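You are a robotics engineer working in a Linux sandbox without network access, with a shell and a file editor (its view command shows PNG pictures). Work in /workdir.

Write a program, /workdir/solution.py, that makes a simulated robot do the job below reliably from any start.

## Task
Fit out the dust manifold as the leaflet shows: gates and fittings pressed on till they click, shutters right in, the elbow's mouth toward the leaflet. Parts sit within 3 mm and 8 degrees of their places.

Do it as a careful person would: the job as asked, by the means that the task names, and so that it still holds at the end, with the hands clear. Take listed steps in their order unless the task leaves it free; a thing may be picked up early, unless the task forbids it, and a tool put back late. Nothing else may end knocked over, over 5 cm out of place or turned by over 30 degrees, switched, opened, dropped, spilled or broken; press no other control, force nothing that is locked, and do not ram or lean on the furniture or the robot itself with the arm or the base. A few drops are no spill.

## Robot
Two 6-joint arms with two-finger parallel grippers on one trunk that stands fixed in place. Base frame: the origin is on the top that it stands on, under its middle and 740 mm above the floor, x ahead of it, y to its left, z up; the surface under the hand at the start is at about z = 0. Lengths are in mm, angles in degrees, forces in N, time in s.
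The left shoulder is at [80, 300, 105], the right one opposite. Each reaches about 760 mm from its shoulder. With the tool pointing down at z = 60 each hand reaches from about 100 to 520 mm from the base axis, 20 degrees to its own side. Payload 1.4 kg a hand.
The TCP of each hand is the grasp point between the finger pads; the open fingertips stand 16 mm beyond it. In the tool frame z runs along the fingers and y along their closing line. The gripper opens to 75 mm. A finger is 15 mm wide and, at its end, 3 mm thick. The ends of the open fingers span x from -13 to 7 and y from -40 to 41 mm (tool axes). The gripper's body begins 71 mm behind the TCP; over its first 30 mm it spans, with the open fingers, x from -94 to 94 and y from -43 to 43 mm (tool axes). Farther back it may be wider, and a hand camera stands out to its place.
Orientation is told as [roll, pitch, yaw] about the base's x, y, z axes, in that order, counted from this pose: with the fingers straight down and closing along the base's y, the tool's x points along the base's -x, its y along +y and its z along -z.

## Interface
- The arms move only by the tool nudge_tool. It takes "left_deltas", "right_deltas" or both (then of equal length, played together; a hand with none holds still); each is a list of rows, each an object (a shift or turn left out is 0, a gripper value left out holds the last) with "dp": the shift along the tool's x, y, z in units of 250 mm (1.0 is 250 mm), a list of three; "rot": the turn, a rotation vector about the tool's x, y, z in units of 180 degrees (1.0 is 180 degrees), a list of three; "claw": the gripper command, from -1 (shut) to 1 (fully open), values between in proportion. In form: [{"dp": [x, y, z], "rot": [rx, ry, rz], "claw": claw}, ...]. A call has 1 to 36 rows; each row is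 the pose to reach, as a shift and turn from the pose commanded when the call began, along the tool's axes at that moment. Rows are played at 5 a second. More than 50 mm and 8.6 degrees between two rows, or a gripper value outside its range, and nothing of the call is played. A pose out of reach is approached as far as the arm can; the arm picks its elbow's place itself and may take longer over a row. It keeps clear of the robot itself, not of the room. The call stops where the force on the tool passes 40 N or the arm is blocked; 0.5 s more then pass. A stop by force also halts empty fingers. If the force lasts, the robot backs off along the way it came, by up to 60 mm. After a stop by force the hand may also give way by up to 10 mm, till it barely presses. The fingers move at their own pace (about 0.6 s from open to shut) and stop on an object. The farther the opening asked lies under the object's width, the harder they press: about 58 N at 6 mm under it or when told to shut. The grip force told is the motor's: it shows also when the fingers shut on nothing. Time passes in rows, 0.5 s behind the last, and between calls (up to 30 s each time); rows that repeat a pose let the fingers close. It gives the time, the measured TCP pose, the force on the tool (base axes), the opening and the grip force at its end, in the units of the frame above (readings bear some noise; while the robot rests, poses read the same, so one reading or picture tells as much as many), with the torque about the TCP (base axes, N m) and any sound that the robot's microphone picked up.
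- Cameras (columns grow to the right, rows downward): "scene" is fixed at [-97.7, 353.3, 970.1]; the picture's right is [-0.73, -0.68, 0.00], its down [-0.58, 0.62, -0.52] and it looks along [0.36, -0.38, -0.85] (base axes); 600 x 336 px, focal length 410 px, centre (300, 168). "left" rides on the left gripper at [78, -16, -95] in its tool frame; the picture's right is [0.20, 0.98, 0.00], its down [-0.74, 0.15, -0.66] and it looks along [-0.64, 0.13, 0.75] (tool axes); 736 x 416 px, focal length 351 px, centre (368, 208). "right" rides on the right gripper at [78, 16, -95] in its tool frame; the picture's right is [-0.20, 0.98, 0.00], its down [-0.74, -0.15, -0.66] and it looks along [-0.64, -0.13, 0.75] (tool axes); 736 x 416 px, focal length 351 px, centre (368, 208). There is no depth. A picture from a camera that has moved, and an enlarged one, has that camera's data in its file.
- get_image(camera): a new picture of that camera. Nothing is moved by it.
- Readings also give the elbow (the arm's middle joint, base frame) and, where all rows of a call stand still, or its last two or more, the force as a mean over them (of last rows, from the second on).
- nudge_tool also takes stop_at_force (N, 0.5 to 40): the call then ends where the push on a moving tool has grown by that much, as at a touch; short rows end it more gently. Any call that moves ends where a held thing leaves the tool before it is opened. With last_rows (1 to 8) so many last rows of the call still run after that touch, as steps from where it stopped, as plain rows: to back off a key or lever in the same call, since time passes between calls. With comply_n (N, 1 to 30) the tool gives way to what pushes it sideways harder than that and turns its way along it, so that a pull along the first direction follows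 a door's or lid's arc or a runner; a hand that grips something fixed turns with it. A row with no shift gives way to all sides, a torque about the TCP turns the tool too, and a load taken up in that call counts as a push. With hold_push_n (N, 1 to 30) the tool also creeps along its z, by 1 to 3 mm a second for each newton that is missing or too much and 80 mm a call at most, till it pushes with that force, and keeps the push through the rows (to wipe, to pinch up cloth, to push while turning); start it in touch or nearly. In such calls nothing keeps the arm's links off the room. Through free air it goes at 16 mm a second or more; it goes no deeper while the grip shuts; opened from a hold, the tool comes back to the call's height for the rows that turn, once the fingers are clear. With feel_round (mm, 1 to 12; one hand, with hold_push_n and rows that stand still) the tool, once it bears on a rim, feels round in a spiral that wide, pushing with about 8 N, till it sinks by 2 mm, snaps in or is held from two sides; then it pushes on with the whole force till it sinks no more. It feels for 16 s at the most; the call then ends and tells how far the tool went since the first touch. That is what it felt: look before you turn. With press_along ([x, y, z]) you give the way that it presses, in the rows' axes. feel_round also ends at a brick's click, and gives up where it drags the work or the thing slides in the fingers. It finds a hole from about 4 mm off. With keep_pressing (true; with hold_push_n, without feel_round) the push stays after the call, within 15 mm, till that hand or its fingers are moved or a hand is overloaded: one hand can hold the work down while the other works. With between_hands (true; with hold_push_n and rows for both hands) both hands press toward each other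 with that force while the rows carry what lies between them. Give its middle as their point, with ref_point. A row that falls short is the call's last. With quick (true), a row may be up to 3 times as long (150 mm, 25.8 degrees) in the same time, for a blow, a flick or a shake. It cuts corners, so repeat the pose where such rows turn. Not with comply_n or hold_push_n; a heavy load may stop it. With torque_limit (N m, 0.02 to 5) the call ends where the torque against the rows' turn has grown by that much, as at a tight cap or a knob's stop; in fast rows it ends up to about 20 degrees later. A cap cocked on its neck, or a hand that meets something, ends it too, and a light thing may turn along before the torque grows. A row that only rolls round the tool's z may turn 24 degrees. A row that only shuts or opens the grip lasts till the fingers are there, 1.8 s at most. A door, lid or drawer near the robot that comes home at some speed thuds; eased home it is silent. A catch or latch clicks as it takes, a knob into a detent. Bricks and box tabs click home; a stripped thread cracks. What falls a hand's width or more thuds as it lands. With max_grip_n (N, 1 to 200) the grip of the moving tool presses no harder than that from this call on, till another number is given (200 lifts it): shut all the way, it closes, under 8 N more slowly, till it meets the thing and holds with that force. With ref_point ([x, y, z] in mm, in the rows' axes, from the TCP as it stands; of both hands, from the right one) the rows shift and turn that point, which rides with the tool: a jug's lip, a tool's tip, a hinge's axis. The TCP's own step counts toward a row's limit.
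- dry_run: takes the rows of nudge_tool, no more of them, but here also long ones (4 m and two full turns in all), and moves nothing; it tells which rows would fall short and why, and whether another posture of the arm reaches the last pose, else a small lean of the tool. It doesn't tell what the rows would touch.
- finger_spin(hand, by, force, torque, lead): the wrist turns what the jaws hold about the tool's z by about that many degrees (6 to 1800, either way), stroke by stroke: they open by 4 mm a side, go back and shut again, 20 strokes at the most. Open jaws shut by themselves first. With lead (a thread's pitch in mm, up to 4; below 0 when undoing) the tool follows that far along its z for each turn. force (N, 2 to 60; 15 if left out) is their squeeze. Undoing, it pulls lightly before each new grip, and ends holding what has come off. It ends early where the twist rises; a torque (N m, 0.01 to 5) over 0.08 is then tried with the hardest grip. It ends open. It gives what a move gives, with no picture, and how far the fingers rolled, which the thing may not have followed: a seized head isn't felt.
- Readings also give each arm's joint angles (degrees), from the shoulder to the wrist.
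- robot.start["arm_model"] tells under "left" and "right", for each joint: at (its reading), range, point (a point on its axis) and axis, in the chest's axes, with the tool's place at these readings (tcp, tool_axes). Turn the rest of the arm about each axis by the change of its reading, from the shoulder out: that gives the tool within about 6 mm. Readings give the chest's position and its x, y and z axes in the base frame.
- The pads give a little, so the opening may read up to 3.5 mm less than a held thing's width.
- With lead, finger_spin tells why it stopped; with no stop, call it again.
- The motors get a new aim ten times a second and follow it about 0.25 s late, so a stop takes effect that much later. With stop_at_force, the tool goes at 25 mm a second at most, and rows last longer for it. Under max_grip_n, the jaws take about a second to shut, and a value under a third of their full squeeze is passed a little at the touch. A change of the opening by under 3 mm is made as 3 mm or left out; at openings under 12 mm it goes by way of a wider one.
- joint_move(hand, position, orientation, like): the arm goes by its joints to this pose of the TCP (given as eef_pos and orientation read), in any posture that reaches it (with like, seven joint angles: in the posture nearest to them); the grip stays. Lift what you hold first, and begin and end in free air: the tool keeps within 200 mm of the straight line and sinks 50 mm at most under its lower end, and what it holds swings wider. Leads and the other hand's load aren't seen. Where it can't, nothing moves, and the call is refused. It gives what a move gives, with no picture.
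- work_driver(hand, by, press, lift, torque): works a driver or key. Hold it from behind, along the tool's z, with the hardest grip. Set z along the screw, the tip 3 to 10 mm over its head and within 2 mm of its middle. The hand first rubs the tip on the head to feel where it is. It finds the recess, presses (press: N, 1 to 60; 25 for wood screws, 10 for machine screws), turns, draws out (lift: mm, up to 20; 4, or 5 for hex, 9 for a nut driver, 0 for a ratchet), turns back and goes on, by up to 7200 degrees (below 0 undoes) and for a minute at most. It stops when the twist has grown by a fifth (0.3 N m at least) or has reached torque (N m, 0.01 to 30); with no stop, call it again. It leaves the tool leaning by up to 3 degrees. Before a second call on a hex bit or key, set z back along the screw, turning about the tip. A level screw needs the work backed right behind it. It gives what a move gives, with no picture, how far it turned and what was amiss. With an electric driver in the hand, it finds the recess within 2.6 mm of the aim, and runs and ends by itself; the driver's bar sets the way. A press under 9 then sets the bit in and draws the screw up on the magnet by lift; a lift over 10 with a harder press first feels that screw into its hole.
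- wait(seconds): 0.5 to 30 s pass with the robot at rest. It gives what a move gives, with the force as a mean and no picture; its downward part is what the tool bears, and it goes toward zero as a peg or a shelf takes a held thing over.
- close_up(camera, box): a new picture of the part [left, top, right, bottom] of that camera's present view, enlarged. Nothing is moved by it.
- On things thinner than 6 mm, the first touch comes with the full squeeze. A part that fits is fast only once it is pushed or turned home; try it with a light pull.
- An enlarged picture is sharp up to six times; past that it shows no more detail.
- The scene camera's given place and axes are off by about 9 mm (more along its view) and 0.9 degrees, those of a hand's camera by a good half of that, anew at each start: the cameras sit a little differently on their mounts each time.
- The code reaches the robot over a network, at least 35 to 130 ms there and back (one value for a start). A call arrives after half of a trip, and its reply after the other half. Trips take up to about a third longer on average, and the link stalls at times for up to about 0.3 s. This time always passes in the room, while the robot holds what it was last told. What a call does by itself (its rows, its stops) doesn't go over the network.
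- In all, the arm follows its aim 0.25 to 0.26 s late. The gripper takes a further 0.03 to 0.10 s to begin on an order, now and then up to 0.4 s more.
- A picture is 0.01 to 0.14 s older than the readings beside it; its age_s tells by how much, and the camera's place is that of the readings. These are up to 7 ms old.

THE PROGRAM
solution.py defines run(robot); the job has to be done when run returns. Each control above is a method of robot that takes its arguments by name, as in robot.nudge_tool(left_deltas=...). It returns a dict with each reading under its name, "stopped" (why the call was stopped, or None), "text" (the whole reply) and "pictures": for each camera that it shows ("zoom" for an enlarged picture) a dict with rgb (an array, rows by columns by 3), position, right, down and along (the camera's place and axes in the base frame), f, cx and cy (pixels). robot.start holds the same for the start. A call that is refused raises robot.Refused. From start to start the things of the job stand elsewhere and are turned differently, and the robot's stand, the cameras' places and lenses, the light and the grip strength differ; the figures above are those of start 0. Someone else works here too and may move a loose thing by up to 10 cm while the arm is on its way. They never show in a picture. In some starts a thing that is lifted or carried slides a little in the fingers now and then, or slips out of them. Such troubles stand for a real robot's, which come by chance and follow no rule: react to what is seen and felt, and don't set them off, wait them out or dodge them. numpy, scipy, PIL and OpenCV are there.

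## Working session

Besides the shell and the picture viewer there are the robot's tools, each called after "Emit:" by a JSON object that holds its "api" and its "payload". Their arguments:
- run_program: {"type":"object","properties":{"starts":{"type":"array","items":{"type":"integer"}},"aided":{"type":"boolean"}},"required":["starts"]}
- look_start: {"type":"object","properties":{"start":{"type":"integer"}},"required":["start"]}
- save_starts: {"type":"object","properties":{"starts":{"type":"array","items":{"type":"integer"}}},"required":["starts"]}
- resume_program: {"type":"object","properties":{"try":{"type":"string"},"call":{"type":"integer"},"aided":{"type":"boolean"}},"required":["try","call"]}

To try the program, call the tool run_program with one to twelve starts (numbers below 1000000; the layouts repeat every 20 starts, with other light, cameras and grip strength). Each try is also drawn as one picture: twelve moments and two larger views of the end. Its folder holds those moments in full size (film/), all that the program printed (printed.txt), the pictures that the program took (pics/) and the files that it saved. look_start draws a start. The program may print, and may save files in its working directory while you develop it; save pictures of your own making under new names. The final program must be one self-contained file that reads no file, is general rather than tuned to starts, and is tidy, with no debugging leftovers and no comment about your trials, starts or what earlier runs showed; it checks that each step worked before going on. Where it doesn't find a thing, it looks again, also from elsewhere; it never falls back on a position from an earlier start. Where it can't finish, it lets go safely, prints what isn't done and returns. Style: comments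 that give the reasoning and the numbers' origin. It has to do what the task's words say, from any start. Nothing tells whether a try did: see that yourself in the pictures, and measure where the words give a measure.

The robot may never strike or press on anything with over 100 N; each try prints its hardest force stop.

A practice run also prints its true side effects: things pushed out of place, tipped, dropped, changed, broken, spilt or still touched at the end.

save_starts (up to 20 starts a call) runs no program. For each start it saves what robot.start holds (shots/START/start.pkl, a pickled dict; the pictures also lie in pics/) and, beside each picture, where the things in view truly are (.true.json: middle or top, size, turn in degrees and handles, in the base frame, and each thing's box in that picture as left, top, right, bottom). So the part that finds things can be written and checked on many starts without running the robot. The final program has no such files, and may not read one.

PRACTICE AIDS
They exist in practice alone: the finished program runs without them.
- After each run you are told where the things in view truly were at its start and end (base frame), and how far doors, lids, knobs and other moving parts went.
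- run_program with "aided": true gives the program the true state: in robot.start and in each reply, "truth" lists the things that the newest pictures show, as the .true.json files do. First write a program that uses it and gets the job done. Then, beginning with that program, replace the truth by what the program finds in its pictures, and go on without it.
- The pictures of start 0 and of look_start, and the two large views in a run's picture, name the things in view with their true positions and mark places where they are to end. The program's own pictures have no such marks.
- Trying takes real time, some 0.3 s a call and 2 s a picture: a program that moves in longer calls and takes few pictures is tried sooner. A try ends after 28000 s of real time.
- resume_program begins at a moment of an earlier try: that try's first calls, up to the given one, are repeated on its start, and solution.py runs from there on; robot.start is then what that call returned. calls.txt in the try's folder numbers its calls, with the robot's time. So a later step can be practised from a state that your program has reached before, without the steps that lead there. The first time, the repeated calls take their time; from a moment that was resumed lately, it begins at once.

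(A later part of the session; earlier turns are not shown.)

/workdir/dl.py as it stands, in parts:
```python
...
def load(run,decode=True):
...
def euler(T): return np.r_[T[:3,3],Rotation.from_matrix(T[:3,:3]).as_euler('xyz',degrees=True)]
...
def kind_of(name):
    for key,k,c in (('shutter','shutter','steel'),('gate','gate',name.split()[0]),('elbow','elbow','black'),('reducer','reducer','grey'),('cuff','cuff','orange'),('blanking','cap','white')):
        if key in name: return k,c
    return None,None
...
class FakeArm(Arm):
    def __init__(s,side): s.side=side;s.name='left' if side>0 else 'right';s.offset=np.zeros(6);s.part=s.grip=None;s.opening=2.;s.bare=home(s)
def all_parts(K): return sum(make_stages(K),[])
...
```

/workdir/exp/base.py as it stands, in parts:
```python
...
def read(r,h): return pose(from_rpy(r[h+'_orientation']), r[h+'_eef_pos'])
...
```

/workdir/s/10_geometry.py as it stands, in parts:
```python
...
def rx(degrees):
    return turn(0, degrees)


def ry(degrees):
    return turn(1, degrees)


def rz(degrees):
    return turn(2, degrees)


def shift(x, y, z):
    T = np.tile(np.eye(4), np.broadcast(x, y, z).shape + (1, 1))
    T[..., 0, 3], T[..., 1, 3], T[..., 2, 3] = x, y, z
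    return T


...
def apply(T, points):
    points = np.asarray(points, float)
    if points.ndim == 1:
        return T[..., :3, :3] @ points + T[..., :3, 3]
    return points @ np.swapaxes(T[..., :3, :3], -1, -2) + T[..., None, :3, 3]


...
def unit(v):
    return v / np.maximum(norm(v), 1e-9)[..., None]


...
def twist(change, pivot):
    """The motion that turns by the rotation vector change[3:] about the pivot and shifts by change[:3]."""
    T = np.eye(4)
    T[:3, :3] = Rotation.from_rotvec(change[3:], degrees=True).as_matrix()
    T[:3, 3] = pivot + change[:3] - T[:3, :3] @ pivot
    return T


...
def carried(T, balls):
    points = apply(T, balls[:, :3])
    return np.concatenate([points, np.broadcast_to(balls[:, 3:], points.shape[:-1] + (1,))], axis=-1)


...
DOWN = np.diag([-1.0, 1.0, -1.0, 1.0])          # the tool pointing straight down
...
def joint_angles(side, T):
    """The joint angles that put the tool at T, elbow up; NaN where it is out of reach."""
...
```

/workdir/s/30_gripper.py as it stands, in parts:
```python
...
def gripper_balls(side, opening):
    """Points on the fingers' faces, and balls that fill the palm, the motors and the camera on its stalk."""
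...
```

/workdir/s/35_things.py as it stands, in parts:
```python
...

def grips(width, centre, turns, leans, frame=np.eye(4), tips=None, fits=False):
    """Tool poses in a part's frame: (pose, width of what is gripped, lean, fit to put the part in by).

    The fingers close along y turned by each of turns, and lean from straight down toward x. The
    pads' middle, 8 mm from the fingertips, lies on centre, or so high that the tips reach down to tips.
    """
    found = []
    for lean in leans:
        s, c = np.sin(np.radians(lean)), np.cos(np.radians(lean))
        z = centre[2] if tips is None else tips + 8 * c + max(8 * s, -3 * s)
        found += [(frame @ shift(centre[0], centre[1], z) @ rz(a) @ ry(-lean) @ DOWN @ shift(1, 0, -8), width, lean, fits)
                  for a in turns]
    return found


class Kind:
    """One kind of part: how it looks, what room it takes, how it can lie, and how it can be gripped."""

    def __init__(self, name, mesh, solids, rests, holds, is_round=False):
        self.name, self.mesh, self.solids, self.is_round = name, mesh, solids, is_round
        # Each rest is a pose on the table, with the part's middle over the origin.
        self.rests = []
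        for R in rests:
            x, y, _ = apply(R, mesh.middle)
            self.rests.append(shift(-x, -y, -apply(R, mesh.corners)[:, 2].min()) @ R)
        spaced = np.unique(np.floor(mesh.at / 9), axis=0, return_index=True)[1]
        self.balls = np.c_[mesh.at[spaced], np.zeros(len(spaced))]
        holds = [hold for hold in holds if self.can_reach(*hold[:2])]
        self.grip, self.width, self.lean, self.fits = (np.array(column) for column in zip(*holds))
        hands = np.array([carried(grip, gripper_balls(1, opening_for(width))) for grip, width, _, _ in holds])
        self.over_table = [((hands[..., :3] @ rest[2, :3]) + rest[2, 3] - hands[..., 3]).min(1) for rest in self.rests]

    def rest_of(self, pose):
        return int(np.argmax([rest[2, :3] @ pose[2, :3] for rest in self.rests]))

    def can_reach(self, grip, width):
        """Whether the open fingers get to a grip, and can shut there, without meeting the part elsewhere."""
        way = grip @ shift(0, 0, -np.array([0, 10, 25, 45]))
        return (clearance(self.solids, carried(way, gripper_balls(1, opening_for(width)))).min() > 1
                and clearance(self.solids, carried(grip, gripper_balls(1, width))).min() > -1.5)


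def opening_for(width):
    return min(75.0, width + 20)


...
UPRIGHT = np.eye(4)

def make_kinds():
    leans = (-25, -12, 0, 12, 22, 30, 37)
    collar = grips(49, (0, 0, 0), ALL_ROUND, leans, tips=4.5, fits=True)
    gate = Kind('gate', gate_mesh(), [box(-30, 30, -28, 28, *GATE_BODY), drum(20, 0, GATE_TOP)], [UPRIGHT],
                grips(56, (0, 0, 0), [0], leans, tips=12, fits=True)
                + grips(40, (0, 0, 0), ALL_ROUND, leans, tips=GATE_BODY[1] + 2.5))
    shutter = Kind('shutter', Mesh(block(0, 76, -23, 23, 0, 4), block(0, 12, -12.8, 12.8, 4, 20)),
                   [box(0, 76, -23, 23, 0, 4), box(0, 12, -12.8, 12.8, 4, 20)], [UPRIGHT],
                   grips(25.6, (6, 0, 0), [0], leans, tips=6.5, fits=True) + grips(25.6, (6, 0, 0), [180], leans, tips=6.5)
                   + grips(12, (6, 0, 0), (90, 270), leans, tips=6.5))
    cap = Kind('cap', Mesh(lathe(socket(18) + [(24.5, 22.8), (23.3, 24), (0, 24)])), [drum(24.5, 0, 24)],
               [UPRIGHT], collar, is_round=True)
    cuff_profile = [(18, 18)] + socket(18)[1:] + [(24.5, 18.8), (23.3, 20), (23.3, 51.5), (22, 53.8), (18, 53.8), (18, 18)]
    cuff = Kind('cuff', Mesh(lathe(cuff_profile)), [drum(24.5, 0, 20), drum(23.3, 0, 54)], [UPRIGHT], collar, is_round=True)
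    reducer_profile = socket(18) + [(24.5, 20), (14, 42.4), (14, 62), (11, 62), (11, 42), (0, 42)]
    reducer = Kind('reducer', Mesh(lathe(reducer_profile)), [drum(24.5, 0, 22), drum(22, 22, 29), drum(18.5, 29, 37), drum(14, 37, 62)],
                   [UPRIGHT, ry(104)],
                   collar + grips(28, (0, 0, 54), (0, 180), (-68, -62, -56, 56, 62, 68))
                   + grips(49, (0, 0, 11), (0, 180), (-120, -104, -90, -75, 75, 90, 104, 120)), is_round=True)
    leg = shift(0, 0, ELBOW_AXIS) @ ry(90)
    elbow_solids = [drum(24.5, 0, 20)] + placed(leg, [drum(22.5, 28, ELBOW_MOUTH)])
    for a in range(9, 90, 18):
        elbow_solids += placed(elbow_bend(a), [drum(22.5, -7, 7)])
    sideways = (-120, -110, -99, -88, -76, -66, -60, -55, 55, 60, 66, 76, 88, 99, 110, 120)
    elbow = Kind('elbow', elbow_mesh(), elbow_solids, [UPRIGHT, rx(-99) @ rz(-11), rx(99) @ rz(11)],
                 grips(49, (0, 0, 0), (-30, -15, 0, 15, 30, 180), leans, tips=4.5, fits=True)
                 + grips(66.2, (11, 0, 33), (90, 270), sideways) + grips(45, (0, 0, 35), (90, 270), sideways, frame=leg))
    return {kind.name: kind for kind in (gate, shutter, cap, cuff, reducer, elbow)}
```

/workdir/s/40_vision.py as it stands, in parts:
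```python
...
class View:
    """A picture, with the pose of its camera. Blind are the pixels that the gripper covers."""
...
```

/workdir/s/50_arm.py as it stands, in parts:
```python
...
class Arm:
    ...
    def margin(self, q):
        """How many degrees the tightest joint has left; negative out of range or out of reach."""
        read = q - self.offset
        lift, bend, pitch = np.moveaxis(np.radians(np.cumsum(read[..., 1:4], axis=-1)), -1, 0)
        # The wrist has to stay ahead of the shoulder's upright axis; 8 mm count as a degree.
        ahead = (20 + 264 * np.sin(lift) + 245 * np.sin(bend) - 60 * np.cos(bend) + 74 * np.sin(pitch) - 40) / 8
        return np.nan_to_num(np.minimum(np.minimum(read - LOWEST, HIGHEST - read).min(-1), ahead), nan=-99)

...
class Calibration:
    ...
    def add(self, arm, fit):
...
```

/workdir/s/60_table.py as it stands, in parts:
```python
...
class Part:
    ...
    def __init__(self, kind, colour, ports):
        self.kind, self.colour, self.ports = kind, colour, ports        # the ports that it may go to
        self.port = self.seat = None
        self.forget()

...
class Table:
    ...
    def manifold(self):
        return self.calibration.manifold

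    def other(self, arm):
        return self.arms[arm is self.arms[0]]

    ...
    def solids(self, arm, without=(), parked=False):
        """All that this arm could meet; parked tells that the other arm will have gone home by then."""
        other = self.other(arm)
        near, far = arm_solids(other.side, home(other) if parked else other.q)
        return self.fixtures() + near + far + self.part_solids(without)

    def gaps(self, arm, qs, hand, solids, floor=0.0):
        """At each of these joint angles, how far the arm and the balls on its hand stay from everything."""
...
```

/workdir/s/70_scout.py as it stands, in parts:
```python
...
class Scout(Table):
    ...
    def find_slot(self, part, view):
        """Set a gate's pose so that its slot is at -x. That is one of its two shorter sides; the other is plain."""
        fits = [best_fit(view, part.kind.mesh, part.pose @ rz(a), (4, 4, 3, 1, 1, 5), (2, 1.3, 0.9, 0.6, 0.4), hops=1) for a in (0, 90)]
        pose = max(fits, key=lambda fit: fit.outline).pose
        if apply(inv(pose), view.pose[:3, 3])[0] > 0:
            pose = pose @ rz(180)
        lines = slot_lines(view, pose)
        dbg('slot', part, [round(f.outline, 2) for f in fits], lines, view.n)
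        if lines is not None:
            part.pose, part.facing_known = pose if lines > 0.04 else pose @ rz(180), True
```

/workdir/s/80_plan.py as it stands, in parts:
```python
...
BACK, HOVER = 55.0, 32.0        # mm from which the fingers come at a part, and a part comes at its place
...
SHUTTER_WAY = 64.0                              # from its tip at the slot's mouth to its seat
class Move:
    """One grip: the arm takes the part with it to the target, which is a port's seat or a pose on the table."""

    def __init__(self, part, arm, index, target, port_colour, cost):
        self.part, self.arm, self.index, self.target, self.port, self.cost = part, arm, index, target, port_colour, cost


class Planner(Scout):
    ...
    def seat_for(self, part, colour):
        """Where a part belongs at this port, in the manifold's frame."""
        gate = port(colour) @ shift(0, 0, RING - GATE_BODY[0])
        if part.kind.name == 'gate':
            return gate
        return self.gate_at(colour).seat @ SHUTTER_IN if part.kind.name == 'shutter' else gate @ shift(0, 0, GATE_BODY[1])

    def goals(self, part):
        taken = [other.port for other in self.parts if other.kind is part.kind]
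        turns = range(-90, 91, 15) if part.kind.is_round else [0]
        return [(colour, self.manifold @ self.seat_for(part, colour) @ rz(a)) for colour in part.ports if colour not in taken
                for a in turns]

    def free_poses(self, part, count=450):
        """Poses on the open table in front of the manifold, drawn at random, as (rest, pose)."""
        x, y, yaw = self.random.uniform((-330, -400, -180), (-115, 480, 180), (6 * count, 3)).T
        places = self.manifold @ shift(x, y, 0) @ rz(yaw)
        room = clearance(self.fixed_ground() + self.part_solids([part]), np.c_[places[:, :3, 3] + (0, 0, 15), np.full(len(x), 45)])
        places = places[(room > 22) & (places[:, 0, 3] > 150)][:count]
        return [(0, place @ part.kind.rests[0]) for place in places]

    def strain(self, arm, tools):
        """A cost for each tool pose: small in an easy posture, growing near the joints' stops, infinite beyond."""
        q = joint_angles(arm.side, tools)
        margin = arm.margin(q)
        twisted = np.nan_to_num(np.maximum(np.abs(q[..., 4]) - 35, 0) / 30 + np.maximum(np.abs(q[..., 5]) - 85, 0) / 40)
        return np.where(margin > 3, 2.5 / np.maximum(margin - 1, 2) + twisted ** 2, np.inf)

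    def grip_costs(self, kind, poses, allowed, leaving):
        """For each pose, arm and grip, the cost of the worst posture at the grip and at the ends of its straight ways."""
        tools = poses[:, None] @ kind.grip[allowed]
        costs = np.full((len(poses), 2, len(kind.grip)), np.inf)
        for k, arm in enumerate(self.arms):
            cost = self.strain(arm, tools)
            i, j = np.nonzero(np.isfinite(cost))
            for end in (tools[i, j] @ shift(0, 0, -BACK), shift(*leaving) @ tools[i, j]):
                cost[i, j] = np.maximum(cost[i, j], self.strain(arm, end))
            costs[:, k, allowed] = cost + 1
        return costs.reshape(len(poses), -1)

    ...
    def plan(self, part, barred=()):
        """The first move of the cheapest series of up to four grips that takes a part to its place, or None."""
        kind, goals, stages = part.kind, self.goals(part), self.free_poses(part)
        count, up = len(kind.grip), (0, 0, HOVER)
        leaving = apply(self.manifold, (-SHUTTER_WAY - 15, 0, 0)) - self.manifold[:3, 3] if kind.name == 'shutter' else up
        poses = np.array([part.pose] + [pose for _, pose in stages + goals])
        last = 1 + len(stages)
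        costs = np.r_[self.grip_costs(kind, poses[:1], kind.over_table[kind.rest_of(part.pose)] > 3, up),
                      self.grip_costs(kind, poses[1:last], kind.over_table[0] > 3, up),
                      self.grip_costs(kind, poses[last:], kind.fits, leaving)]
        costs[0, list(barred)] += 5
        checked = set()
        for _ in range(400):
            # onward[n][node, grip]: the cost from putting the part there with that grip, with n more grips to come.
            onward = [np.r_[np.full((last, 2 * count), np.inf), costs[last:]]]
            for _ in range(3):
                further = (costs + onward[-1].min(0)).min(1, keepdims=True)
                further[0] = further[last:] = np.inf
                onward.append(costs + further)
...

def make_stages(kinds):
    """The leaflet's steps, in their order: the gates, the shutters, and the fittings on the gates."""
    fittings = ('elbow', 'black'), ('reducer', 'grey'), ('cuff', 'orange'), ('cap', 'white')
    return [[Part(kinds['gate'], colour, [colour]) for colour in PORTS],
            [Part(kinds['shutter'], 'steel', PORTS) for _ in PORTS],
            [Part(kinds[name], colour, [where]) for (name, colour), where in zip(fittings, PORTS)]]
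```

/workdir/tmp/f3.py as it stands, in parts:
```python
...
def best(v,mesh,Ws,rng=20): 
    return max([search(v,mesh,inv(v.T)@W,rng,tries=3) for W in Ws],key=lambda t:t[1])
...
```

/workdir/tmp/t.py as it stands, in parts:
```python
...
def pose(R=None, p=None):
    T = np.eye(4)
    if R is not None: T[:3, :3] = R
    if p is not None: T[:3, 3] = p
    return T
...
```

View /workdir/runs/013_start5/film/06_98s.png

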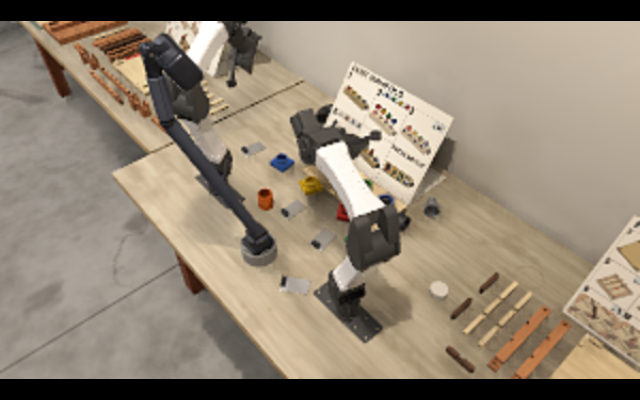

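```bash
cd /workdir && cat > tmp/t30.py <<'EOF'
exec(open('/workdir/dl.py').read())
a=FakeArm(1)
for lean in (0,12,22,30,37,44,50,56,62,70):
    r=np.arange(60,800,2.);o=[]
    for z in (22,54,95,130):
        T=shift(60+r,300,z)@ry(-lean)@DOWN;m=a.margin(joint_angles(1,T));ok=r[m>3];o.append((int(ok.min()),int(ok.max())))
    b=carried(shift(0,0,22)@ry(-lean)@DOWN,gripper_balls(1,60));print(lean,o,(b[:,2]-b[:,3])[-5].round())
R=[]
for s in range(20):
    T={(t['name'],tuple(t['centre'])):t for c in ('scene','left','right') for t in json.load(open(f'shots/{s}/pics/000_{c}.true.json'))['things']}
    for t in T.values():
        if kind_of(t['name'])[0]: R.append((int(min(np.hypot(t['centre'][0]-60,t['centre'][1]-y) for y in(300,-300))),s,kind_of(t['name'])[0]))
print(len(R),sorted(R)[::-1][:24])
EOF
python3 tmp/t30.py
```

```text
0 [(60, 454), (60, 440), (60, 406), (92, 360)] 109.0
12 [(60, 504), (60, 492), (60, 472), (70, 452)] 89.0
22 [(86, 548), (86, 536), (86, 516), (86, 498)] 69.0
30 [(110, 582), (110, 572), (110, 554), (110, 536)] 52.0
37 [(130, 614), (130, 604), (130, 588), (130, 570)] 36.0
44 [(148, 644), (148, 634), (148, 620), (148, 604)] 20.0
50 [(164, 668), (164, 660), (164, 646), (164, 632)] 6.0
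56 [(240, 690), (178, 682), (178, 672), (178, 658)] -9.0
62 [(282, 710), (192, 704), (192, 694), (192, 682)] -23.0
70 [(322, 732), (298, 728), (206, 720), (206, 712)] -41.0
236 [(659, 16, 'reducer'), (580, 18, 'elbow'), (563, 9, 'reducer'), (550, 6, 'elbow'), (540, 13, 'cap'), (538, 12, 'elbow'), (536, 12, 'cap'), (528, 14, 'cap'), (526, 0, 'cuff'), (515, 13, 'elbow'), (514, 7, 'reducer'), (509, 5, 'elbow'), (506, 19, 'reducer'), (492, 6, 'cap'), (483, 16, 'elbow'), (482, 2, 'cuff'), (472, 11, 'gate'), (471, 3, 'reducer'), (465, 9, 'elbow'), (463, 7, 'elbow'), (462, 1, 'elbow'), (454, 19, 'cuff'), (446, 15, 'elbow'), (446, 6, 'reducer')]
```

```bash
cd /workdir && cat >> dl.py <<'EOF'
def restore(run,label=None,K=None):
    st=[e[2]['state'] for e in load(run,False) if e[1]=='note:checkpoint' and (label is None or e[2]['label']==label)][-1]
    K=K or make_kinds();arms=[FakeArm(1),FakeArm(-1)];S=Planner(arms,all_parts(K))
    for a,s in zip(arms,st['arms']):
        vars(a).update(s);a.part=None if s['held'] is None else S.parts[s['held']];a.lens=View(dict(f=s['f'],cx=368,cy=208,rgb=np.zeros((416,736,3),np.uint8)),np.eye(4))
    for p,s in zip(S.parts,st['parts']): vars(p).update(s)
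    S.calibration.values,S.calibration.mounts,S.calibration.sightings,S.leaflet=st['values'],st['mounts'],st['sightings'],st['leaflet']
    return S
def dbg(*a): pass
EOF
python3 - <<'EOF'
p='/workdir/s/50_arm.py';s=open(p).read()
s=s.replace("74 * np.sin(pitch) - 40) / 8","74 * np.sin(pitch) - 70) / 8")
open(p,'w').write(s)
p='/workdir/s/70_scout.py';s=open(p).read()
s=s.replace("lines > 0.04","lines > 0.11")
open(p,'w').write(s)
EOF
cat > tmp/t31.py <<'EOF'
exec(open('/workdir/dl.py').read())
K=make_kinds()
for run in sys.argv[1:]:
  S=restore(run,'survey',K);out=[];t=time.time()
  for st in (S.parts[:4],S.parts[4:8],S.parts[8:]):
    todo=list(st)
    while todo:
        ms=[m for m in (S.plan(p) for p in todo) if m]
        if not ms: out.append('NOPLAN '+' '.join(f'{p} {euler(p.pose).round()}' for p in todo));break
        m=min(ms,key=lambda m:m.cost);p=m.part;o=f'{p.kind.name[:3]}:{m.cost:.0f}'
        for n in range(5):
            o+=f' {m.arm.name[0]}{p.kind.lean[m.index]}'
            if m.port: p.port,p.seat=m.port,S.seat_for(p,m.port);break
            p.pose=m.target;m=S.plan(p)
        todo.remove(p);out.append(o)
  print(run,' | '.join(out),round(time.time()-t))
EOF
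export OMP_NUM_THREADS=1 OPENBLAS_NUM_THREADS=1; (python3 tmp/t31.py 013_start{0,1,2,3,4} > tmp/o1 & python3 tmp/t31.py 013_start{5,6,7,8,9} > tmp/o2; wait); cat tmp/o1 tmp/o2
```

```text
Traceback (most recent call last):
  File "/workdir/tmp/t31.py", line 4, in <module>
    S=restore(run,'survey',K);out=[];t=time.time()
  File "<string>", line 74, in restore
  File "/workdir/s/70_scout.py", line 13, in __init__
    super().__init__(arms, Calibration(arms), parts)
                           ~~~~~~~~~~~^^^^^^
  File "/workdir/s/50_arm.py", line 208, in __init__
    self.arms, self.mounts, self.sightings = arms, [arm.mount for arm in arms], []
                                                    ^^^^^^^^^
AttributeError: 'FakeArm' object has no attribute 'mount'
Traceback (most recent call last):
  File "/workdir/tmp/t31.py", line 4, in <module>
    S=restore(run,'survey',K);out=[];t=time.time()
  File "<string>", line 74, in restore
  File "/workdir/s/70_scout.py", line 13, in __init__
    super().__init__(arms, Calibration(arms), parts)
                           ~~~~~~~~~~~^^^^^^
  File "/workdir/s/50_arm.py", line 208, in __init__
    self.arms, self.mounts, self.sightings = arms, [arm.mount for arm in arms], []
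                                                    ^^^^^^^^^
AttributeError: 'FakeArm' object has no attribute 'mount'
```

```bash
cd /workdir && sed -i 's/s.part=s.grip=None;s.opening=2./s.part=s.grip=s.mount=None;s.opening=2./' dl.py; export OMP_NUM_THREADS=1 OPENBLAS_NUM_THREADS=1; (python3 tmp/t31.py 013_start{0,1,2,3,4} > tmp/o1 & python3 tmp/t31.py 013_start{5,6,7,8,9} > tmp/o2; wait); cat tmp/o1 tmp/o2
```

```text
013_start0 gat:3 l30 | gat:2 r37 | gat:4 l37 l37 | gat:4 l37 r22 | shu:3 l22 | shu:3 r12 | shu:3 r22 | shu:5 l12 r30 | cap:3 r-12 | NOPLAN black elbow [ 449.  282.   24.  -99.  -13. -177.] grey reducer [ 480. -468.   27.  180.   77.  -82.] orange cuff [579. 185.  -4.   0.   1.   0.] 11
013_start1 gat:2 l37 | gat:2 r37 | gat:4 l37 r37 | gat:4 l37 r37 | shu:3 r22 | shu:3 r30 | shu:4 l30 l37 | shu:5 l0 l30 | cuf:2 r37 | cap:2 r30 | NOPLAN black elbow [493. 257.  30. -99. -11. -42.] grey reducer [ 453. -441.   25.  180.   77. -139.] 4
013_start2 gat:2 l37 | gat:4 l37 l37 | gat:4 l37 l37 | gat:4 l22 r37 | shu:2 l12 | shu:3 r30 | shu:3 l22 | shu:3 r22 | cap:3 r30 | cuf:3 l37 | NOPLAN black elbow [424. 378.  28. -98. -14. 173.] grey reducer [ 427. -207.   29.  180.   76. -169.] 4
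013_start3 gat:2 l22 | gat:4 r37 r37 | gat:4 l37 l37 | gat:4 l37 l37 | shu:2 l22 | shu:3 l22 | shu:5 r30 r37 | shu:5 r12 r22 | cuf:2 l37 | cap:3 r22 | NOPLAN black elbow [ 447.  307.   25. -100.  -11.  -83.] grey reducer [ 551. -314.   26.  180.   76.  -58.] 6
013_start4 gat:2 l37 | gat:4 l30 | gat:4 r37 l37 | gat:4 l37 r30 | shu:2 r22 | shu:2 r37 | shu:5 r-12 l37 | shu:6 r-25 l22 | cuf:2 l37 | cap:3 r30 | NOPLAN black elbow [ 360.  392.   29.  -99.  -11. -116.] grey reducer [ 348. -317.   33.  180.   75.   14.] 5
013_start5 gat:2 l37 | gat:4 l12 | gat:4 r30 l37 | gat:4 l12 r37 | shu:2 r22 | shu:3 r22 | shu:3 l12 | shu:5 r22 l30 | cap:2 r30 | cuf:2 r30 | NOPLAN black elbow [530. 356.  19. -98. -10. -40.] grey reducer [ 493. -218.   26. -180.   76. -141.] 4
013_start6 gat:2 l30 | gat:2 r37 | gat:2 l30 | gat:4 l30 r37 | shu:2 l37 | shu:2 l22 | shu:3 l30 | shu:5 l12 r37 | cuf:2 r37 | cap:2 r37 | red:5 r-56 l37 | NOPLAN black elbow [ 615.  470.   25. -100.  -12.   89.] 6
013_start7 gat:2 r30 | gat:2 r30 | gat:4 r37 r37 | gat:4 l37 l37 | shu:2 r12 | shu:3 r22 | shu:4 r0 l30 | shu:4 l0 r37 | cap:2 r30 | red:5 r-56 l37 | NOPLAN black elbow [522. 230.  21. -99. -11.   7.] orange cuff [363. 249.  -1.  -0.   1.   3.] 18
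013_start8 gat:2 r37 | gat:2 l37 | gat:3 r30 | gat:4 r30 r30 | shu:2 r22 | shu:3 l22 | shu:4 l30 l37 | NOPLAN steel shutter [119. 245.  -3.  -0.  -1. -88.] | cap:3 r22 | cuf:3 l37 | red:6 l62 l37 | NOPLAN black elbow [ 470.  222.   24. -100.  -12.  109.] 12
013_start9 gat:2 r37 | gat:2 r30 | gat:4 r37 | gat:4 r22 l37 | shu:3 r22 | shu:3 r22 | shu:3 l37 | shu:4 l12 r37 | cap:2 r22 | NOPLAN black elbow [487. 264.  30. -99. -11. -64.] grey reducer [ 575. -478.   26.  180.   76.  104.] orange cuff [380. 270.   0.   1.  -0.   2.] 12
```

```bash
cd /workdir && python3 - <<'EOF'
p='s/35_things.py';s=open(p).read()
a=s.index("def grips(");b=s.index("class Kind:")
s=s[:a]+'''def grips(width, centre, turns, leans, frame=np.eye(4), tips=None, past=8, fits=False):
    """Tool poses in a part's frame: (pose, width of what is gripped, lean, fit to put the part in by).

    The fingers close along y turned by each of turns, and lean from straight down toward x. Their
    tips reach so far past the centre, which is raised, if tips is given, till they end at that height.
    """
    found = []
    for lean in leans:
        s, c = np.sin(np.radians(lean)), np.cos(np.radians(lean))
        z = centre[2] if tips is None else tips + past * c + max(8 * s, -3 * s)
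        found += [(frame @ shift(centre[0], centre[1], z) @ rz(a) @ ry(-lean) @ DOWN @ shift(1, 0, past - 16), width, lean, fits)
                  for a in turns]
    return found


'''+s[b:]
s=s.replace("    leans = (-25, -12, 0, 12, 22, 30, 37)\n","    leans = (-25, -12, 0, 12, 22, 30, 37, 45)\n")
s=s.replace('''[UPRIGHT], collar, is_round=True)
    reducer_profile''','''[UPRIGHT],
                collar + grips(46.6, (0, 0, 42), range(0, 360, 30), leans), is_round=True)
    reducer_profile''')
s=s.replace('''                   collar + grips(28, (0, 0, 54), (0, 180), (-68, -62, -56, 56, 62, 68))
                   + grips(49, (0, 0, 11), (0, 180), (-120, -104, -90, -75, 75, 90, 104, 120)), is_round=True)
''','''                   collar + grips(28, (0, 0, 54), (0, 180), both_ways(52, 57, 62, 75, 90, 104, 120, 135, 150))
                   + grips(49, (0, 0, 11), (-20, 0, 20, 160, 180, 200), both_ways(56, 65, 77, 90, 104, 120, 135, 150), past=6)
                   + grips(62, (0, 31, 0), (0, 180), both_ways(0, 15, 30, 42, 50), frame=rz(-90) @ rx(90), past=4), is_round=True)
''')
s=s.replace("    sideways = (-120, -110, -99, -88, -76, -66, -60, -55, 55, 60, 66, 76, 88, 99, 110, 120)\n","    sideways = both_ways(46, 50, 54, 58, 66, 76, 88, 99, 110, 122, 133, 143)\n")
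s=s.replace('''                 + grips(66.2, (11, 0, 33), (90, 270), sideways) + grips(45, (0, 0, 35), (90, 270), sideways, frame=leg))
''','''                 + grips(66.2, (11, 0, 33), (90, 270), sideways) + grips(49, (0, 0, 9), (90, 270), sideways)
                 + grips(45, (0, 0, 36), (90, 270), sideways, frame=leg))
''')
s=s.replace('''def make_kinds():
''','''def both_ways(*leans):
    return sorted({way * lean for lean in leans for way in (1, -1)})


def make_kinds():
''')
open(p,'w').write(s)
p='s/80_plan.py';s=open(p).read()
s=s.replace('''    def free_poses(self, part, count=450):
        """Poses on the open table in front of the manifold, drawn at random, as (rest, pose)."""
''','''    def free_places(self, part, count=450):
        """Places on the open table in front of the manifold, drawn at random and turned at random."""
''')
s=s.replace('''        places = places[(room > 22) & (places[:, 0, 3] > 150)][:count]
        return [(0, place @ part.kind.rests[0]) for place in places]
''','''        return places[(room > 22) & (places[:, 0, 3] > 150)][:count]
''')
s=s.replace('''        kind, goals, stages = part.kind, self.goals(part), self.free_poses(part)
''','''        kind, goals, rest = part.kind, self.goals(part), part.kind.rest_of(part.pose)
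''')
a=s.index("        poses = np.array([part.pose]");b=s.index("        costs[0, list(barred)]")
s=s[:a]+'''        # The nodes are where it lies, places to put it down as it lies or upright, and its seats.
        groups = [(part.pose[None], kind.over_table[rest] > 3, up)]
        groups += [(self.free_places(part) @ kind.rests[i], kind.over_table[i] > 3, up) for i in {0, rest}]
        groups += [(np.array([pose for _, pose in goals]), kind.fits, leaving)]
        poses, costs = np.concatenate([g[0] for g in groups]), np.concatenate([self.grip_costs(kind, *g) for g in groups])
        last = len(poses) - len(goals)
'''+s[b:]
open(p,'w').write(s)
EOF
python3 -c "
exec(open('/workdir/dl.py').read())
K=make_kinds();print({k:(len(v.grip),[int((o>3).sum()) for o in v.over_table]) for k,v in K.items()})
print((rz(-90)@rx(90))[:3,:3])
for k in ('reducer','elbow'):
  v=K[k];print([(v.width[i],v.lean[i],v.over_table[0][i].round(),v.over_table[1][i].round()) for i in range(len(v.grip)) if v.over_table[0][i]>0 and v.over_table[1][i]>0])
" | sed 's/np.float64//g;s/np.int64//g'
export OMP_NUM_THREADS=1 OPENBLAS_NUM_THREADS=1; (python3 tmp/t31.py 013_start{0,1,2,3,4} > tmp/o1 & python3 tmp/t31.py 013_start{5,6,7,8,9} > tmp/o2; wait); cat tmp/o1 tmp/o2
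```

```text
{'gate': (200, [200]), 'shutter': (32, [32]), 'cap': (192, [192]), 'cuff': (288, [288]), 'reducer': (330, [204, 61]), 'elbow': (104, [26, 39, 40])}
[[ 0.  0. -1.]
 [-1.  0. -0.]
 [ 0.  1.  0.]]
[((28), (-62), (5.0), (4.0)), ((28), (-57), (14.0), (4.0)), ((28), (62), (12.0), (5.0))]
[((66.2), (-50), (7.0), (5.0)), ((66.2), (-46), (15.0), (1.0)), ((66.2), (58), (1.0), (4.0))]
013_start0 gat:3 l30 | gat:2 r37 | gat:4 l37 l37 | gat:4 l45 r22 | shu:3 l22 | shu:3 r12 | shu:3 r22 | shu:5 l12 r30 | cuf:3 l45 | cap:3 r-12 | elb:7 l-58 l-50 r37 | NOPLAN grey reducer [ 480. -468.   27.  180.   77.  -82.] 26
013_start5 gat:2 l37 | gat:3 l45 | gat:4 l12 | gat:4 r37 r37 | shu:2 r22 | shu:3 r22 | shu:3 l12 | shu:5 r22 l30 | cap:2 r30 | cuf:2 r30 | elb:8 l110 r-50 l45 | NOPLAN grey reducer [ 493. -218.   26. -180.   76. -141.] 23
013_start6 gat:2 r45 | gat:2 l30 | gat:2 l30 | gat:3 l45 | shu:2 l37 | shu:2 l22 | shu:3 l30 | shu:5 l-12 r30 | cuf:2 r45 | cap:2 r37 | elb:5 l-50 l22 | red:5 r-57 l30 11
013_start7 gat:2 r30 | gat:2 r30 | gat:4 r45 r45 | gat:4 l45 l37 | shu:2 r12 | shu:3 r22 | shu:4 r45 r37 | shu:4 r0 l37 | cap:2 r30 | cuf:3 r45 | red:5 r-57 l45 | elb:7 l-50 l37 9
013_start8 gat:2 r37 | gat:2 l37 | gat:3 l45 | gat:4 r30 r30 | shu:2 r22 | shu:3 l22 | shu:4 l30 l37 | NOPLAN steel shutter [119. 245.  -3.  -0.  -1. -88.] | cuf:3 l45 | cap:3 r22 | elb:5 l-50 r37 | NOPLAN grey reducer [ 149. -286.   26. -180.   75. -140.] 24
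013_start9 gat:2 r37 | gat:2 r30 | gat:4 r45 | gat:4 r22 l37 | shu:3 r22 | shu:3 r22 | shu:3 l37 | shu:4 l12 r37 | cap:2 r22 | cuf:3 l45 | elb:7 l122 r-50 l37 | NOPLAN grey reducer [ 575. -478.   26.  180.   76.  104.] 23Traceback (most recent call last):
  File "/workdir/tmp/t31.py", line 12, in <module>
    o+=f' {m.arm.name[0]}{p.kind.lean[m.index]}'
           ^^^^^
AttributeError: 'NoneType' object has no attribute 'arm'
```

```bash
cd /workdir && python3 - <<'EOF'
p='s/35_things.py';s=open(p).read()
s=s.replace("    def __init__(self, name, mesh, solids, rests, holds, is_round=False):","    def __init__(self, name, mesh, solids, rests, holds, is_round=False, rock=0):")
a=s.index("        hands = np.array([carried(grip");b=s.index("    def rest_of(")
s=s[:a]+'''        # A hand that has stood a part up would lie too flat to reach the table. So it lets go with the
        # part tipped on its rim by rock degrees, well short of its balance, and the part settles by itself.
        self.sideways = self.grip[:, 2, 2] > -0.68
        ways = unit(self.grip[:, :3, 2] * (1, 1, 0)) * self.sideways[:, None]
        self.tipped = np.array([twist(np.r_[0, 0, 0, -way[1], way[0], 0] * rock, 23.3 * way) for way in ways])
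        hands = np.array([carried(grip, gripper_balls(1, opening_for(width))) for grip, width, _, _ in holds])
        self.over_table = []
        for i, rest in enumerate(self.rests):
            heights = apply(rest if i else rest @ self.tipped, hands[..., :3])[..., 2] - hands[..., 3]
            self.over_table.append((heights - 8 * (hands[..., 3] > 0)).min(1) > 3)

'''+s[b:]
s=s.replace("grips(28, (0, 0, 54), (0, 180), both_ways(52, 57, 62, 75, 90, 104, 120, 135, 150))","grips(28, (0, 0, 53), (0, 180), both_ways(58, 66, 74, 82, 92, 104, 120, 135, 150), past=6)")
s=s.replace("frame=rz(-90) @ rx(90), past=4), is_round=True)","frame=rz(-90) @ rx(90), past=4),\n                   is_round=True, rock=22)")
s=s.replace("sideways, frame=leg))","sideways, frame=leg), rock=12)")
s=s.replace("both_ways(46, 50, 54, 58, 66,","both_ways(52, 56, 60, 64, 68,")
open(p,'w').write(s)

p='s/80_plan.py';s=open(p).read()
a=s.index("    def grip_costs(");b=s.index("def make_stages")
s=s[:a]+'''    def grip_costs(self, poses, grips, allowed, leaving):
        """For each pose, arm and grip, the cost of the worst posture at the grip and at the ends of its straight ways."""
        tools = poses[:, None] @ grips[allowed]
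        costs = np.full((len(poses), 2, len(grips)), np.inf)
        for k, arm in enumerate(self.arms):
            cost = self.strain(arm, tools)
            i, j = np.nonzero(np.isfinite(cost))
            for end in (tools[i, j] @ shift(0, 0, -BACK), shift(*leaving) @ tools[i, j]):
                cost[i, j] = np.maximum(cost[i, j], self.strain(arm, end))
            costs[:, k, allowed] = cost + 1
        return costs.reshape(len(poses), -1)

    def room_for(self, arm, tool, width, leaving, without):
        """The least clearance while the open hand comes at a grip, and while it takes the part away."""
        tools = np.r_[tool @ shift(0, 0, -np.array([0, 12, 30, BACK])), shift(*np.outer(leaving, (0.5, 1))) @ tool]
        return self.gaps(arm, joint_angles(arm.side, tools), gripper_balls(arm.side, opening_for(width)),
                         self.solids(arm, without, parked=True), floor=-60).min()

    def plan(self, part):
        """The first move of the cheapest series of up to four grips that takes a part to its place, or None."""
        kind, goals, rest = part.kind, self.goals(part), part.kind.rest_of(part.pose)
        count, up = len(kind.grip), np.array([0, 0, HOVER])
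        out = -(SHUTTER_WAY + 15) * self.manifold[:3, 0] if kind.name == 'shutter' else up
        # The nodes are where it lies, places to put it down upright or as it lies, and its seats.
        groups = [(part.pose[None], kind.grip, kind.over_table[rest], up),
                  (self.free_places(part) @ kind.rests[0], kind.tipped @ kind.grip, kind.over_table[0], up),
                  (self.free_places(part)[:999 * rest] @ kind.rests[rest], kind.grip, kind.over_table[rest], up),
                  (np.array([pose for _, pose in goals]), kind.grip, kind.fits, out)]
        poses, costs = np.concatenate([g[0] for g in groups]), np.concatenate([self.grip_costs(*g) for g in groups])
        group = np.repeat(np.arange(4), [len(g[0]) for g in groups])
        upright, seats = (group == 1) | ((group == 0) & (rest == 0)), np.flatnonzero(group == 3)
        no_taking = np.where((upright[:, None] & np.tile(kind.sideways, 2)) | (group == 3)[:, None], np.inf, 0)
        for failed in part.failed:
            costs[0, failed] += 3
        checked = set()
        for _ in range(600):
            # onward[n][node, grip]: the cost from putting the part there with that grip, with n more grips to come.
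            taking, onward = costs + no_taking, [np.where((group == 3)[:, None], costs, np.inf)]
            for _ in range(3):
                further = (taking + onward[-1].min(0)).min(1, keepdims=True)
                further[0] = np.inf
                onward.append(costs + further)
            totals = [(taking[0] + each.min(0)).min() for each in onward]
            if not np.isfinite(min(totals)):
                return None
            node, series = 0, []
            for each in onward[int(np.argmin(totals))::-1]:
                grip = int(np.argmin(taking[node] + each.min(0)))
                series += [(node, grip), (int(np.argmin(each[:, grip])), grip)]
                node = series[-1][0]
            colour = goals[node - seats[0]][0]
            # Clearance is slow to reckon, so it is added only to the grips that come up as the best.
            fresh = [step for step in series if step not in checked]
            if not fresh:
                node, grip = series[1]
                return Move(part, self.arms[grip // count], grip, poses[node], group[node] == 1,
                            colour if group[node] == 3 else None, min(totals))
            for node, grip in fresh:
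                checked.add((node, grip))
                _, grips, _, leaving = groups[group[node]]
                without = [part] + [other for other in self.parts if group[node] == 3 and other.port == colour]
                room = self.room_for(self.arms[grip // count], poses[node] @ grips[grip % count], kind.width[grip % count], leaving, without)
                costs[node, grip] += np.inf if room < 2.5 else max(0, (5 if group[node] == 3 else 12) - room) / 5
                if room < 2.5:
                    break
        return None


'''+s[b:]
s=s.replace('''    def __init__(self, part, arm, index, target, port_colour, cost):
        self.part, self.arm, self.index, self.target, self.port, self.cost = part, arm, index, target, port_colour, cost
''','''    def __init__(self, part, arm, choice, target, upright, port_colour, cost):
        self.part, self.arm, self.choice, self.target, self.port, self.cost = part, arm, choice, target, port_colour, cost
        i = choice % len(part.kind.grip)
        self.grip, self.width = part.kind.grip[i], part.kind.width[i]
        self.release = target @ part.kind.tipped[i] if upright else target
''')
open(p,'w').write(s)
p='s/60_table.py';s=open(p).read()
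s=s.replace("        self.port = self.seat = None\n","        self.port, self.seat, self.failed = None, None, []            # failed: grips that didn't come off\n")
open(p,'w').write(s)
EOF
sed -i 's/p.kind.lean\[m.index\]/p.kind.lean[m.choice%len(p.kind.grip)]/; s/            p.pose=m.target;m=S.plan(p)/            p.pose=m.target;m=S.plan(p)\n            if m is None: o+=" DEAD";break/' tmp/t31.py
python3 -c "
exec(open('/workdir/dl.py').read())
K=make_kinds();print({k:(len(v.grip),[int((o).sum()) for o in v.over_table]) for k,v in K.items()})
for k in ('reducer','elbow'):
  v=K[k];print([(v.width[i],v.lean[i]) for i in range(len(v.grip)) if v.over_table[0][i]>0 and v.over_table[1][i]>0])
" | sed 's/np.float64//g;s/np.int64//g'
export OMP_NUM_THREADS=1 OPENBLAS_NUM_THREADS=1; (python3 tmp/t31.py 013_start{0,1,2,3,4} > tmp/o1 & python3 tmp/t31.py 013_start{5,6,7,8,9} > tmp/o2; wait); cat tmp/o1 tmp/o2
```

```text
{'gate': (200, [200]), 'shutter': (32, [32]), 'cap': (192, [192]), 'cuff': (288, [288]), 'reducer': (332, [232, 64]), 'elbow': (106, [50, 42, 42])}
[((28), (-82)), ((28), (-74)), ((28), (-66)), ((28), (-58)), ((28), (66)), ((28), (74)), ((28), (82)), ((49), (-65)), ((49), (-65)), ((49), (-65)), ((49), (-56)), ((49), (-56)), ((49), (-56)), ((49), (56)), ((49), (65))]
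[((66.2), (-64)), ((66.2), (-60)), ((66.2), (-56)), ((66.2), (-52)), ((66.2), (60)), ((66.2), (64)), ((49.0), (-52)), ((45.0), (-68)), ((45.0), (-64)), ((45.0), (-60)), ((45.0), (-56)), ((45.0), (-52)), ((45.0), (76)), ((45.0), (88)), ((45.0), (99))]Traceback (most recent call last):
  File "/workdir/tmp/t31.py", line 8, in <module>
    ms=[m for m in (S.plan(p) for p in todo) if m]
                   ^^^^^^^^^^^^^^^^^^^^^^^^^
  File "/workdir/tmp/t31.py", line 8, in <genexpr>
    ms=[m for m in (S.plan(p) for p in todo) if m]
                    ~~~~~~^^^
  File "/workdir/s/80_plan.py", line 79, in plan
    poses, costs = np.concatenate([g[0] for g in groups]), np.concatenate([self.grip_costs(*g) for g in groups])
                                                                           ~~~~~~~~~~~~~~~^^^^
  File "/workdir/s/80_plan.py", line 61, in grip_costs
    return costs.reshape(len(poses), -1)
           ~~~~~~~~~~~~~^^^^^^^^^^^^^^^^
ValueError: cannot reshape array of size 0 into shape (0,newaxis)
Traceback (most recent call last):
  File "/workdir/tmp/t31.py", line 8, in <module>
    ms=[m for m in (S.plan(p) for p in todo) if m]
                   ^^^^^^^^^^^^^^^^^^^^^^^^^
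  File "/workdir/tmp/t31.py", line 8, in <genexpr>
    ms=[m for m in (S.plan(p) for p in todo) if m]
                    ~~~~~~^^^
  File "/workdir/s/80_plan.py", line 79, in plan
    poses, costs = np.concatenate([g[0] for g in groups]), np.concatenate([self.grip_costs(*g) for g in groups])
                                                                           ~~~~~~~~~~~~~~~^^^^
  File "/workdir/s/80_plan.py", line 61, in grip_costs
    return costs.reshape(len(poses), -1)
           ~~~~~~~~~~~~~^^^^^^^^^^^^^^^^
ValueError: cannot reshape array of size 0 into shape (0,newaxis)
```

```bash
cd /workdir && sed -i 's/return costs.reshape(len(poses), -1)/return costs.reshape(len(poses), 2 * len(grips))/' s/80_plan.py && python3 - <<'EOF'
p='s/35_things.py';s=open(p).read()
s=s.replace("            self.over_table.append((heights - 8 * (hands[..., 3] > 0)).min(1) > 3)\n","""            level = np.abs(self.grip[:, :3, 1] @ rest[2, :3]) < 0.45
            self.over_table.append(level & ((heights - 8 * (hands[..., 3] > 0)).min(1) > 3))
""")
open(p,'w').write(s)
EOF
export OMP_NUM_THREADS=1 OPENBLAS_NUM_THREADS=1; (python3 tmp/t31.py 013_start{0,1,2,3,4} > tmp/o1 & python3 tmp/t31.py 013_start{5,6,7,8,9} > tmp/o2; wait); cat tmp/o1 tmp/o2
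```

```text
013_start0 gat:3 l30 | gat:2 r37 | gat:4 l45 l45 | gat:4 l45 r22 | shu:2 r22 | shu:2 r12 | shu:2 l22 | shu:4 l22 r30 | cuf:2 l45 | cap:3 r-12 | red:5 r-65 l45 | elb:6 l-60 r64 r45 7
013_start1 gat:2 l45 | gat:2 l45 | gat:4 l37 r30 | gat:4 l22 r30 | shu:2 r22 | shu:2 r30 | shu:4 r30 r37 | shu:4 l0 r45 | cuf:2 r45 | cap:2 r30 | red:6 r135 l74 l45 | elb:6 l133 r-52 l37 5
013_start2 gat:2 l37 | gat:4 l45 l45 | gat:4 l37 l37 | gat:4 r45 r37 | shu:2 r30 | shu:2 l45 | shu:2 l22 | shu:2 l30 | cap:2 r37 | cuf:2 l45 | red:6 r150 l82 l45 | elb:7 l-68 r-52 l37 6
013_start3 gat:2 l22 | gat:4 l45 l45 | gat:4 r37 r37 | gat:4 l37 l37 | shu:2 l22 | shu:2 l30 | shu:4 r37 r37 | shu:4 r12 r22 | cap:2 r30 | cuf:2 l37 | red:6 r30 r-56 l37 | elb:7 l122 r-52 l37 7
013_start4 gat:2 l45 | gat:4 l30 | gat:4 l30 r30 | gat:4 r37 l37 | shu:2 r37 | shu:2 r22 | shu:4 l30 l37 | shu:6 r-25 l22 | cap:2 r30 | cuf:2 l37 | red:4 r-65 l37 | elb:7 l133 r-52 l37 5
013_start5 gat:2 l37 | gat:3 l45 | gat:4 l12 | gat:4 r37 r45 | shu:2 r22 | shu:2 r22 | shu:2 l12 | shu:5 r22 l30 | cuf:2 r30 | cap:2 r30 | red:6 r150 l74 l37 | elb:7 l110 r-52 l37 7
013_start6 gat:2 r45 | gat:2 l30 | gat:2 l30 | gat:3 l45 | shu:2 l37 | shu:2 r37 | shu:2 l22 | shu:2 l22 | cuf:2 r45 | cap:2 r37 | red:4 r-56 l37 | elb:4 l-52 l30 5
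013_start7 gat:2 r30 | gat:2 r30 | gat:4 r37 r45 | gat:4 l45 l37 | shu:2 r37 | shu:2 r12 | shu:4 r45 r30 | shu:4 r0 l37 | cap:2 r30 | cuf:2 r45 | red:4 r-56 l45 | elb:4 l64 l45 6
013_start8 gat:2 r30 | gat:2 l37 | gat:2 l45 | gat:4 r37 r30 | shu:2 l22 | shu:2 r22 | shu:4 l37 l37 | NOPLAN steel shutter [119. 245.  -3.  -0.  -1. -88.] | cap:2 r30 | cuf:2 l45 | elb:4 l-52 r37 | red:4 l-56 r30 6
013_start9 gat:2 r37 | gat:2 r30 | gat:4 r45 | gat:4 r30 l37 | shu:2 l37 | shu:2 r22 | shu:2 r22 | shu:4 l22 r37 | cap:2 r30 | cuf:2 l45 | red:6 r150 l82 l45 | elb:6 l122 r-52 l37 6
```

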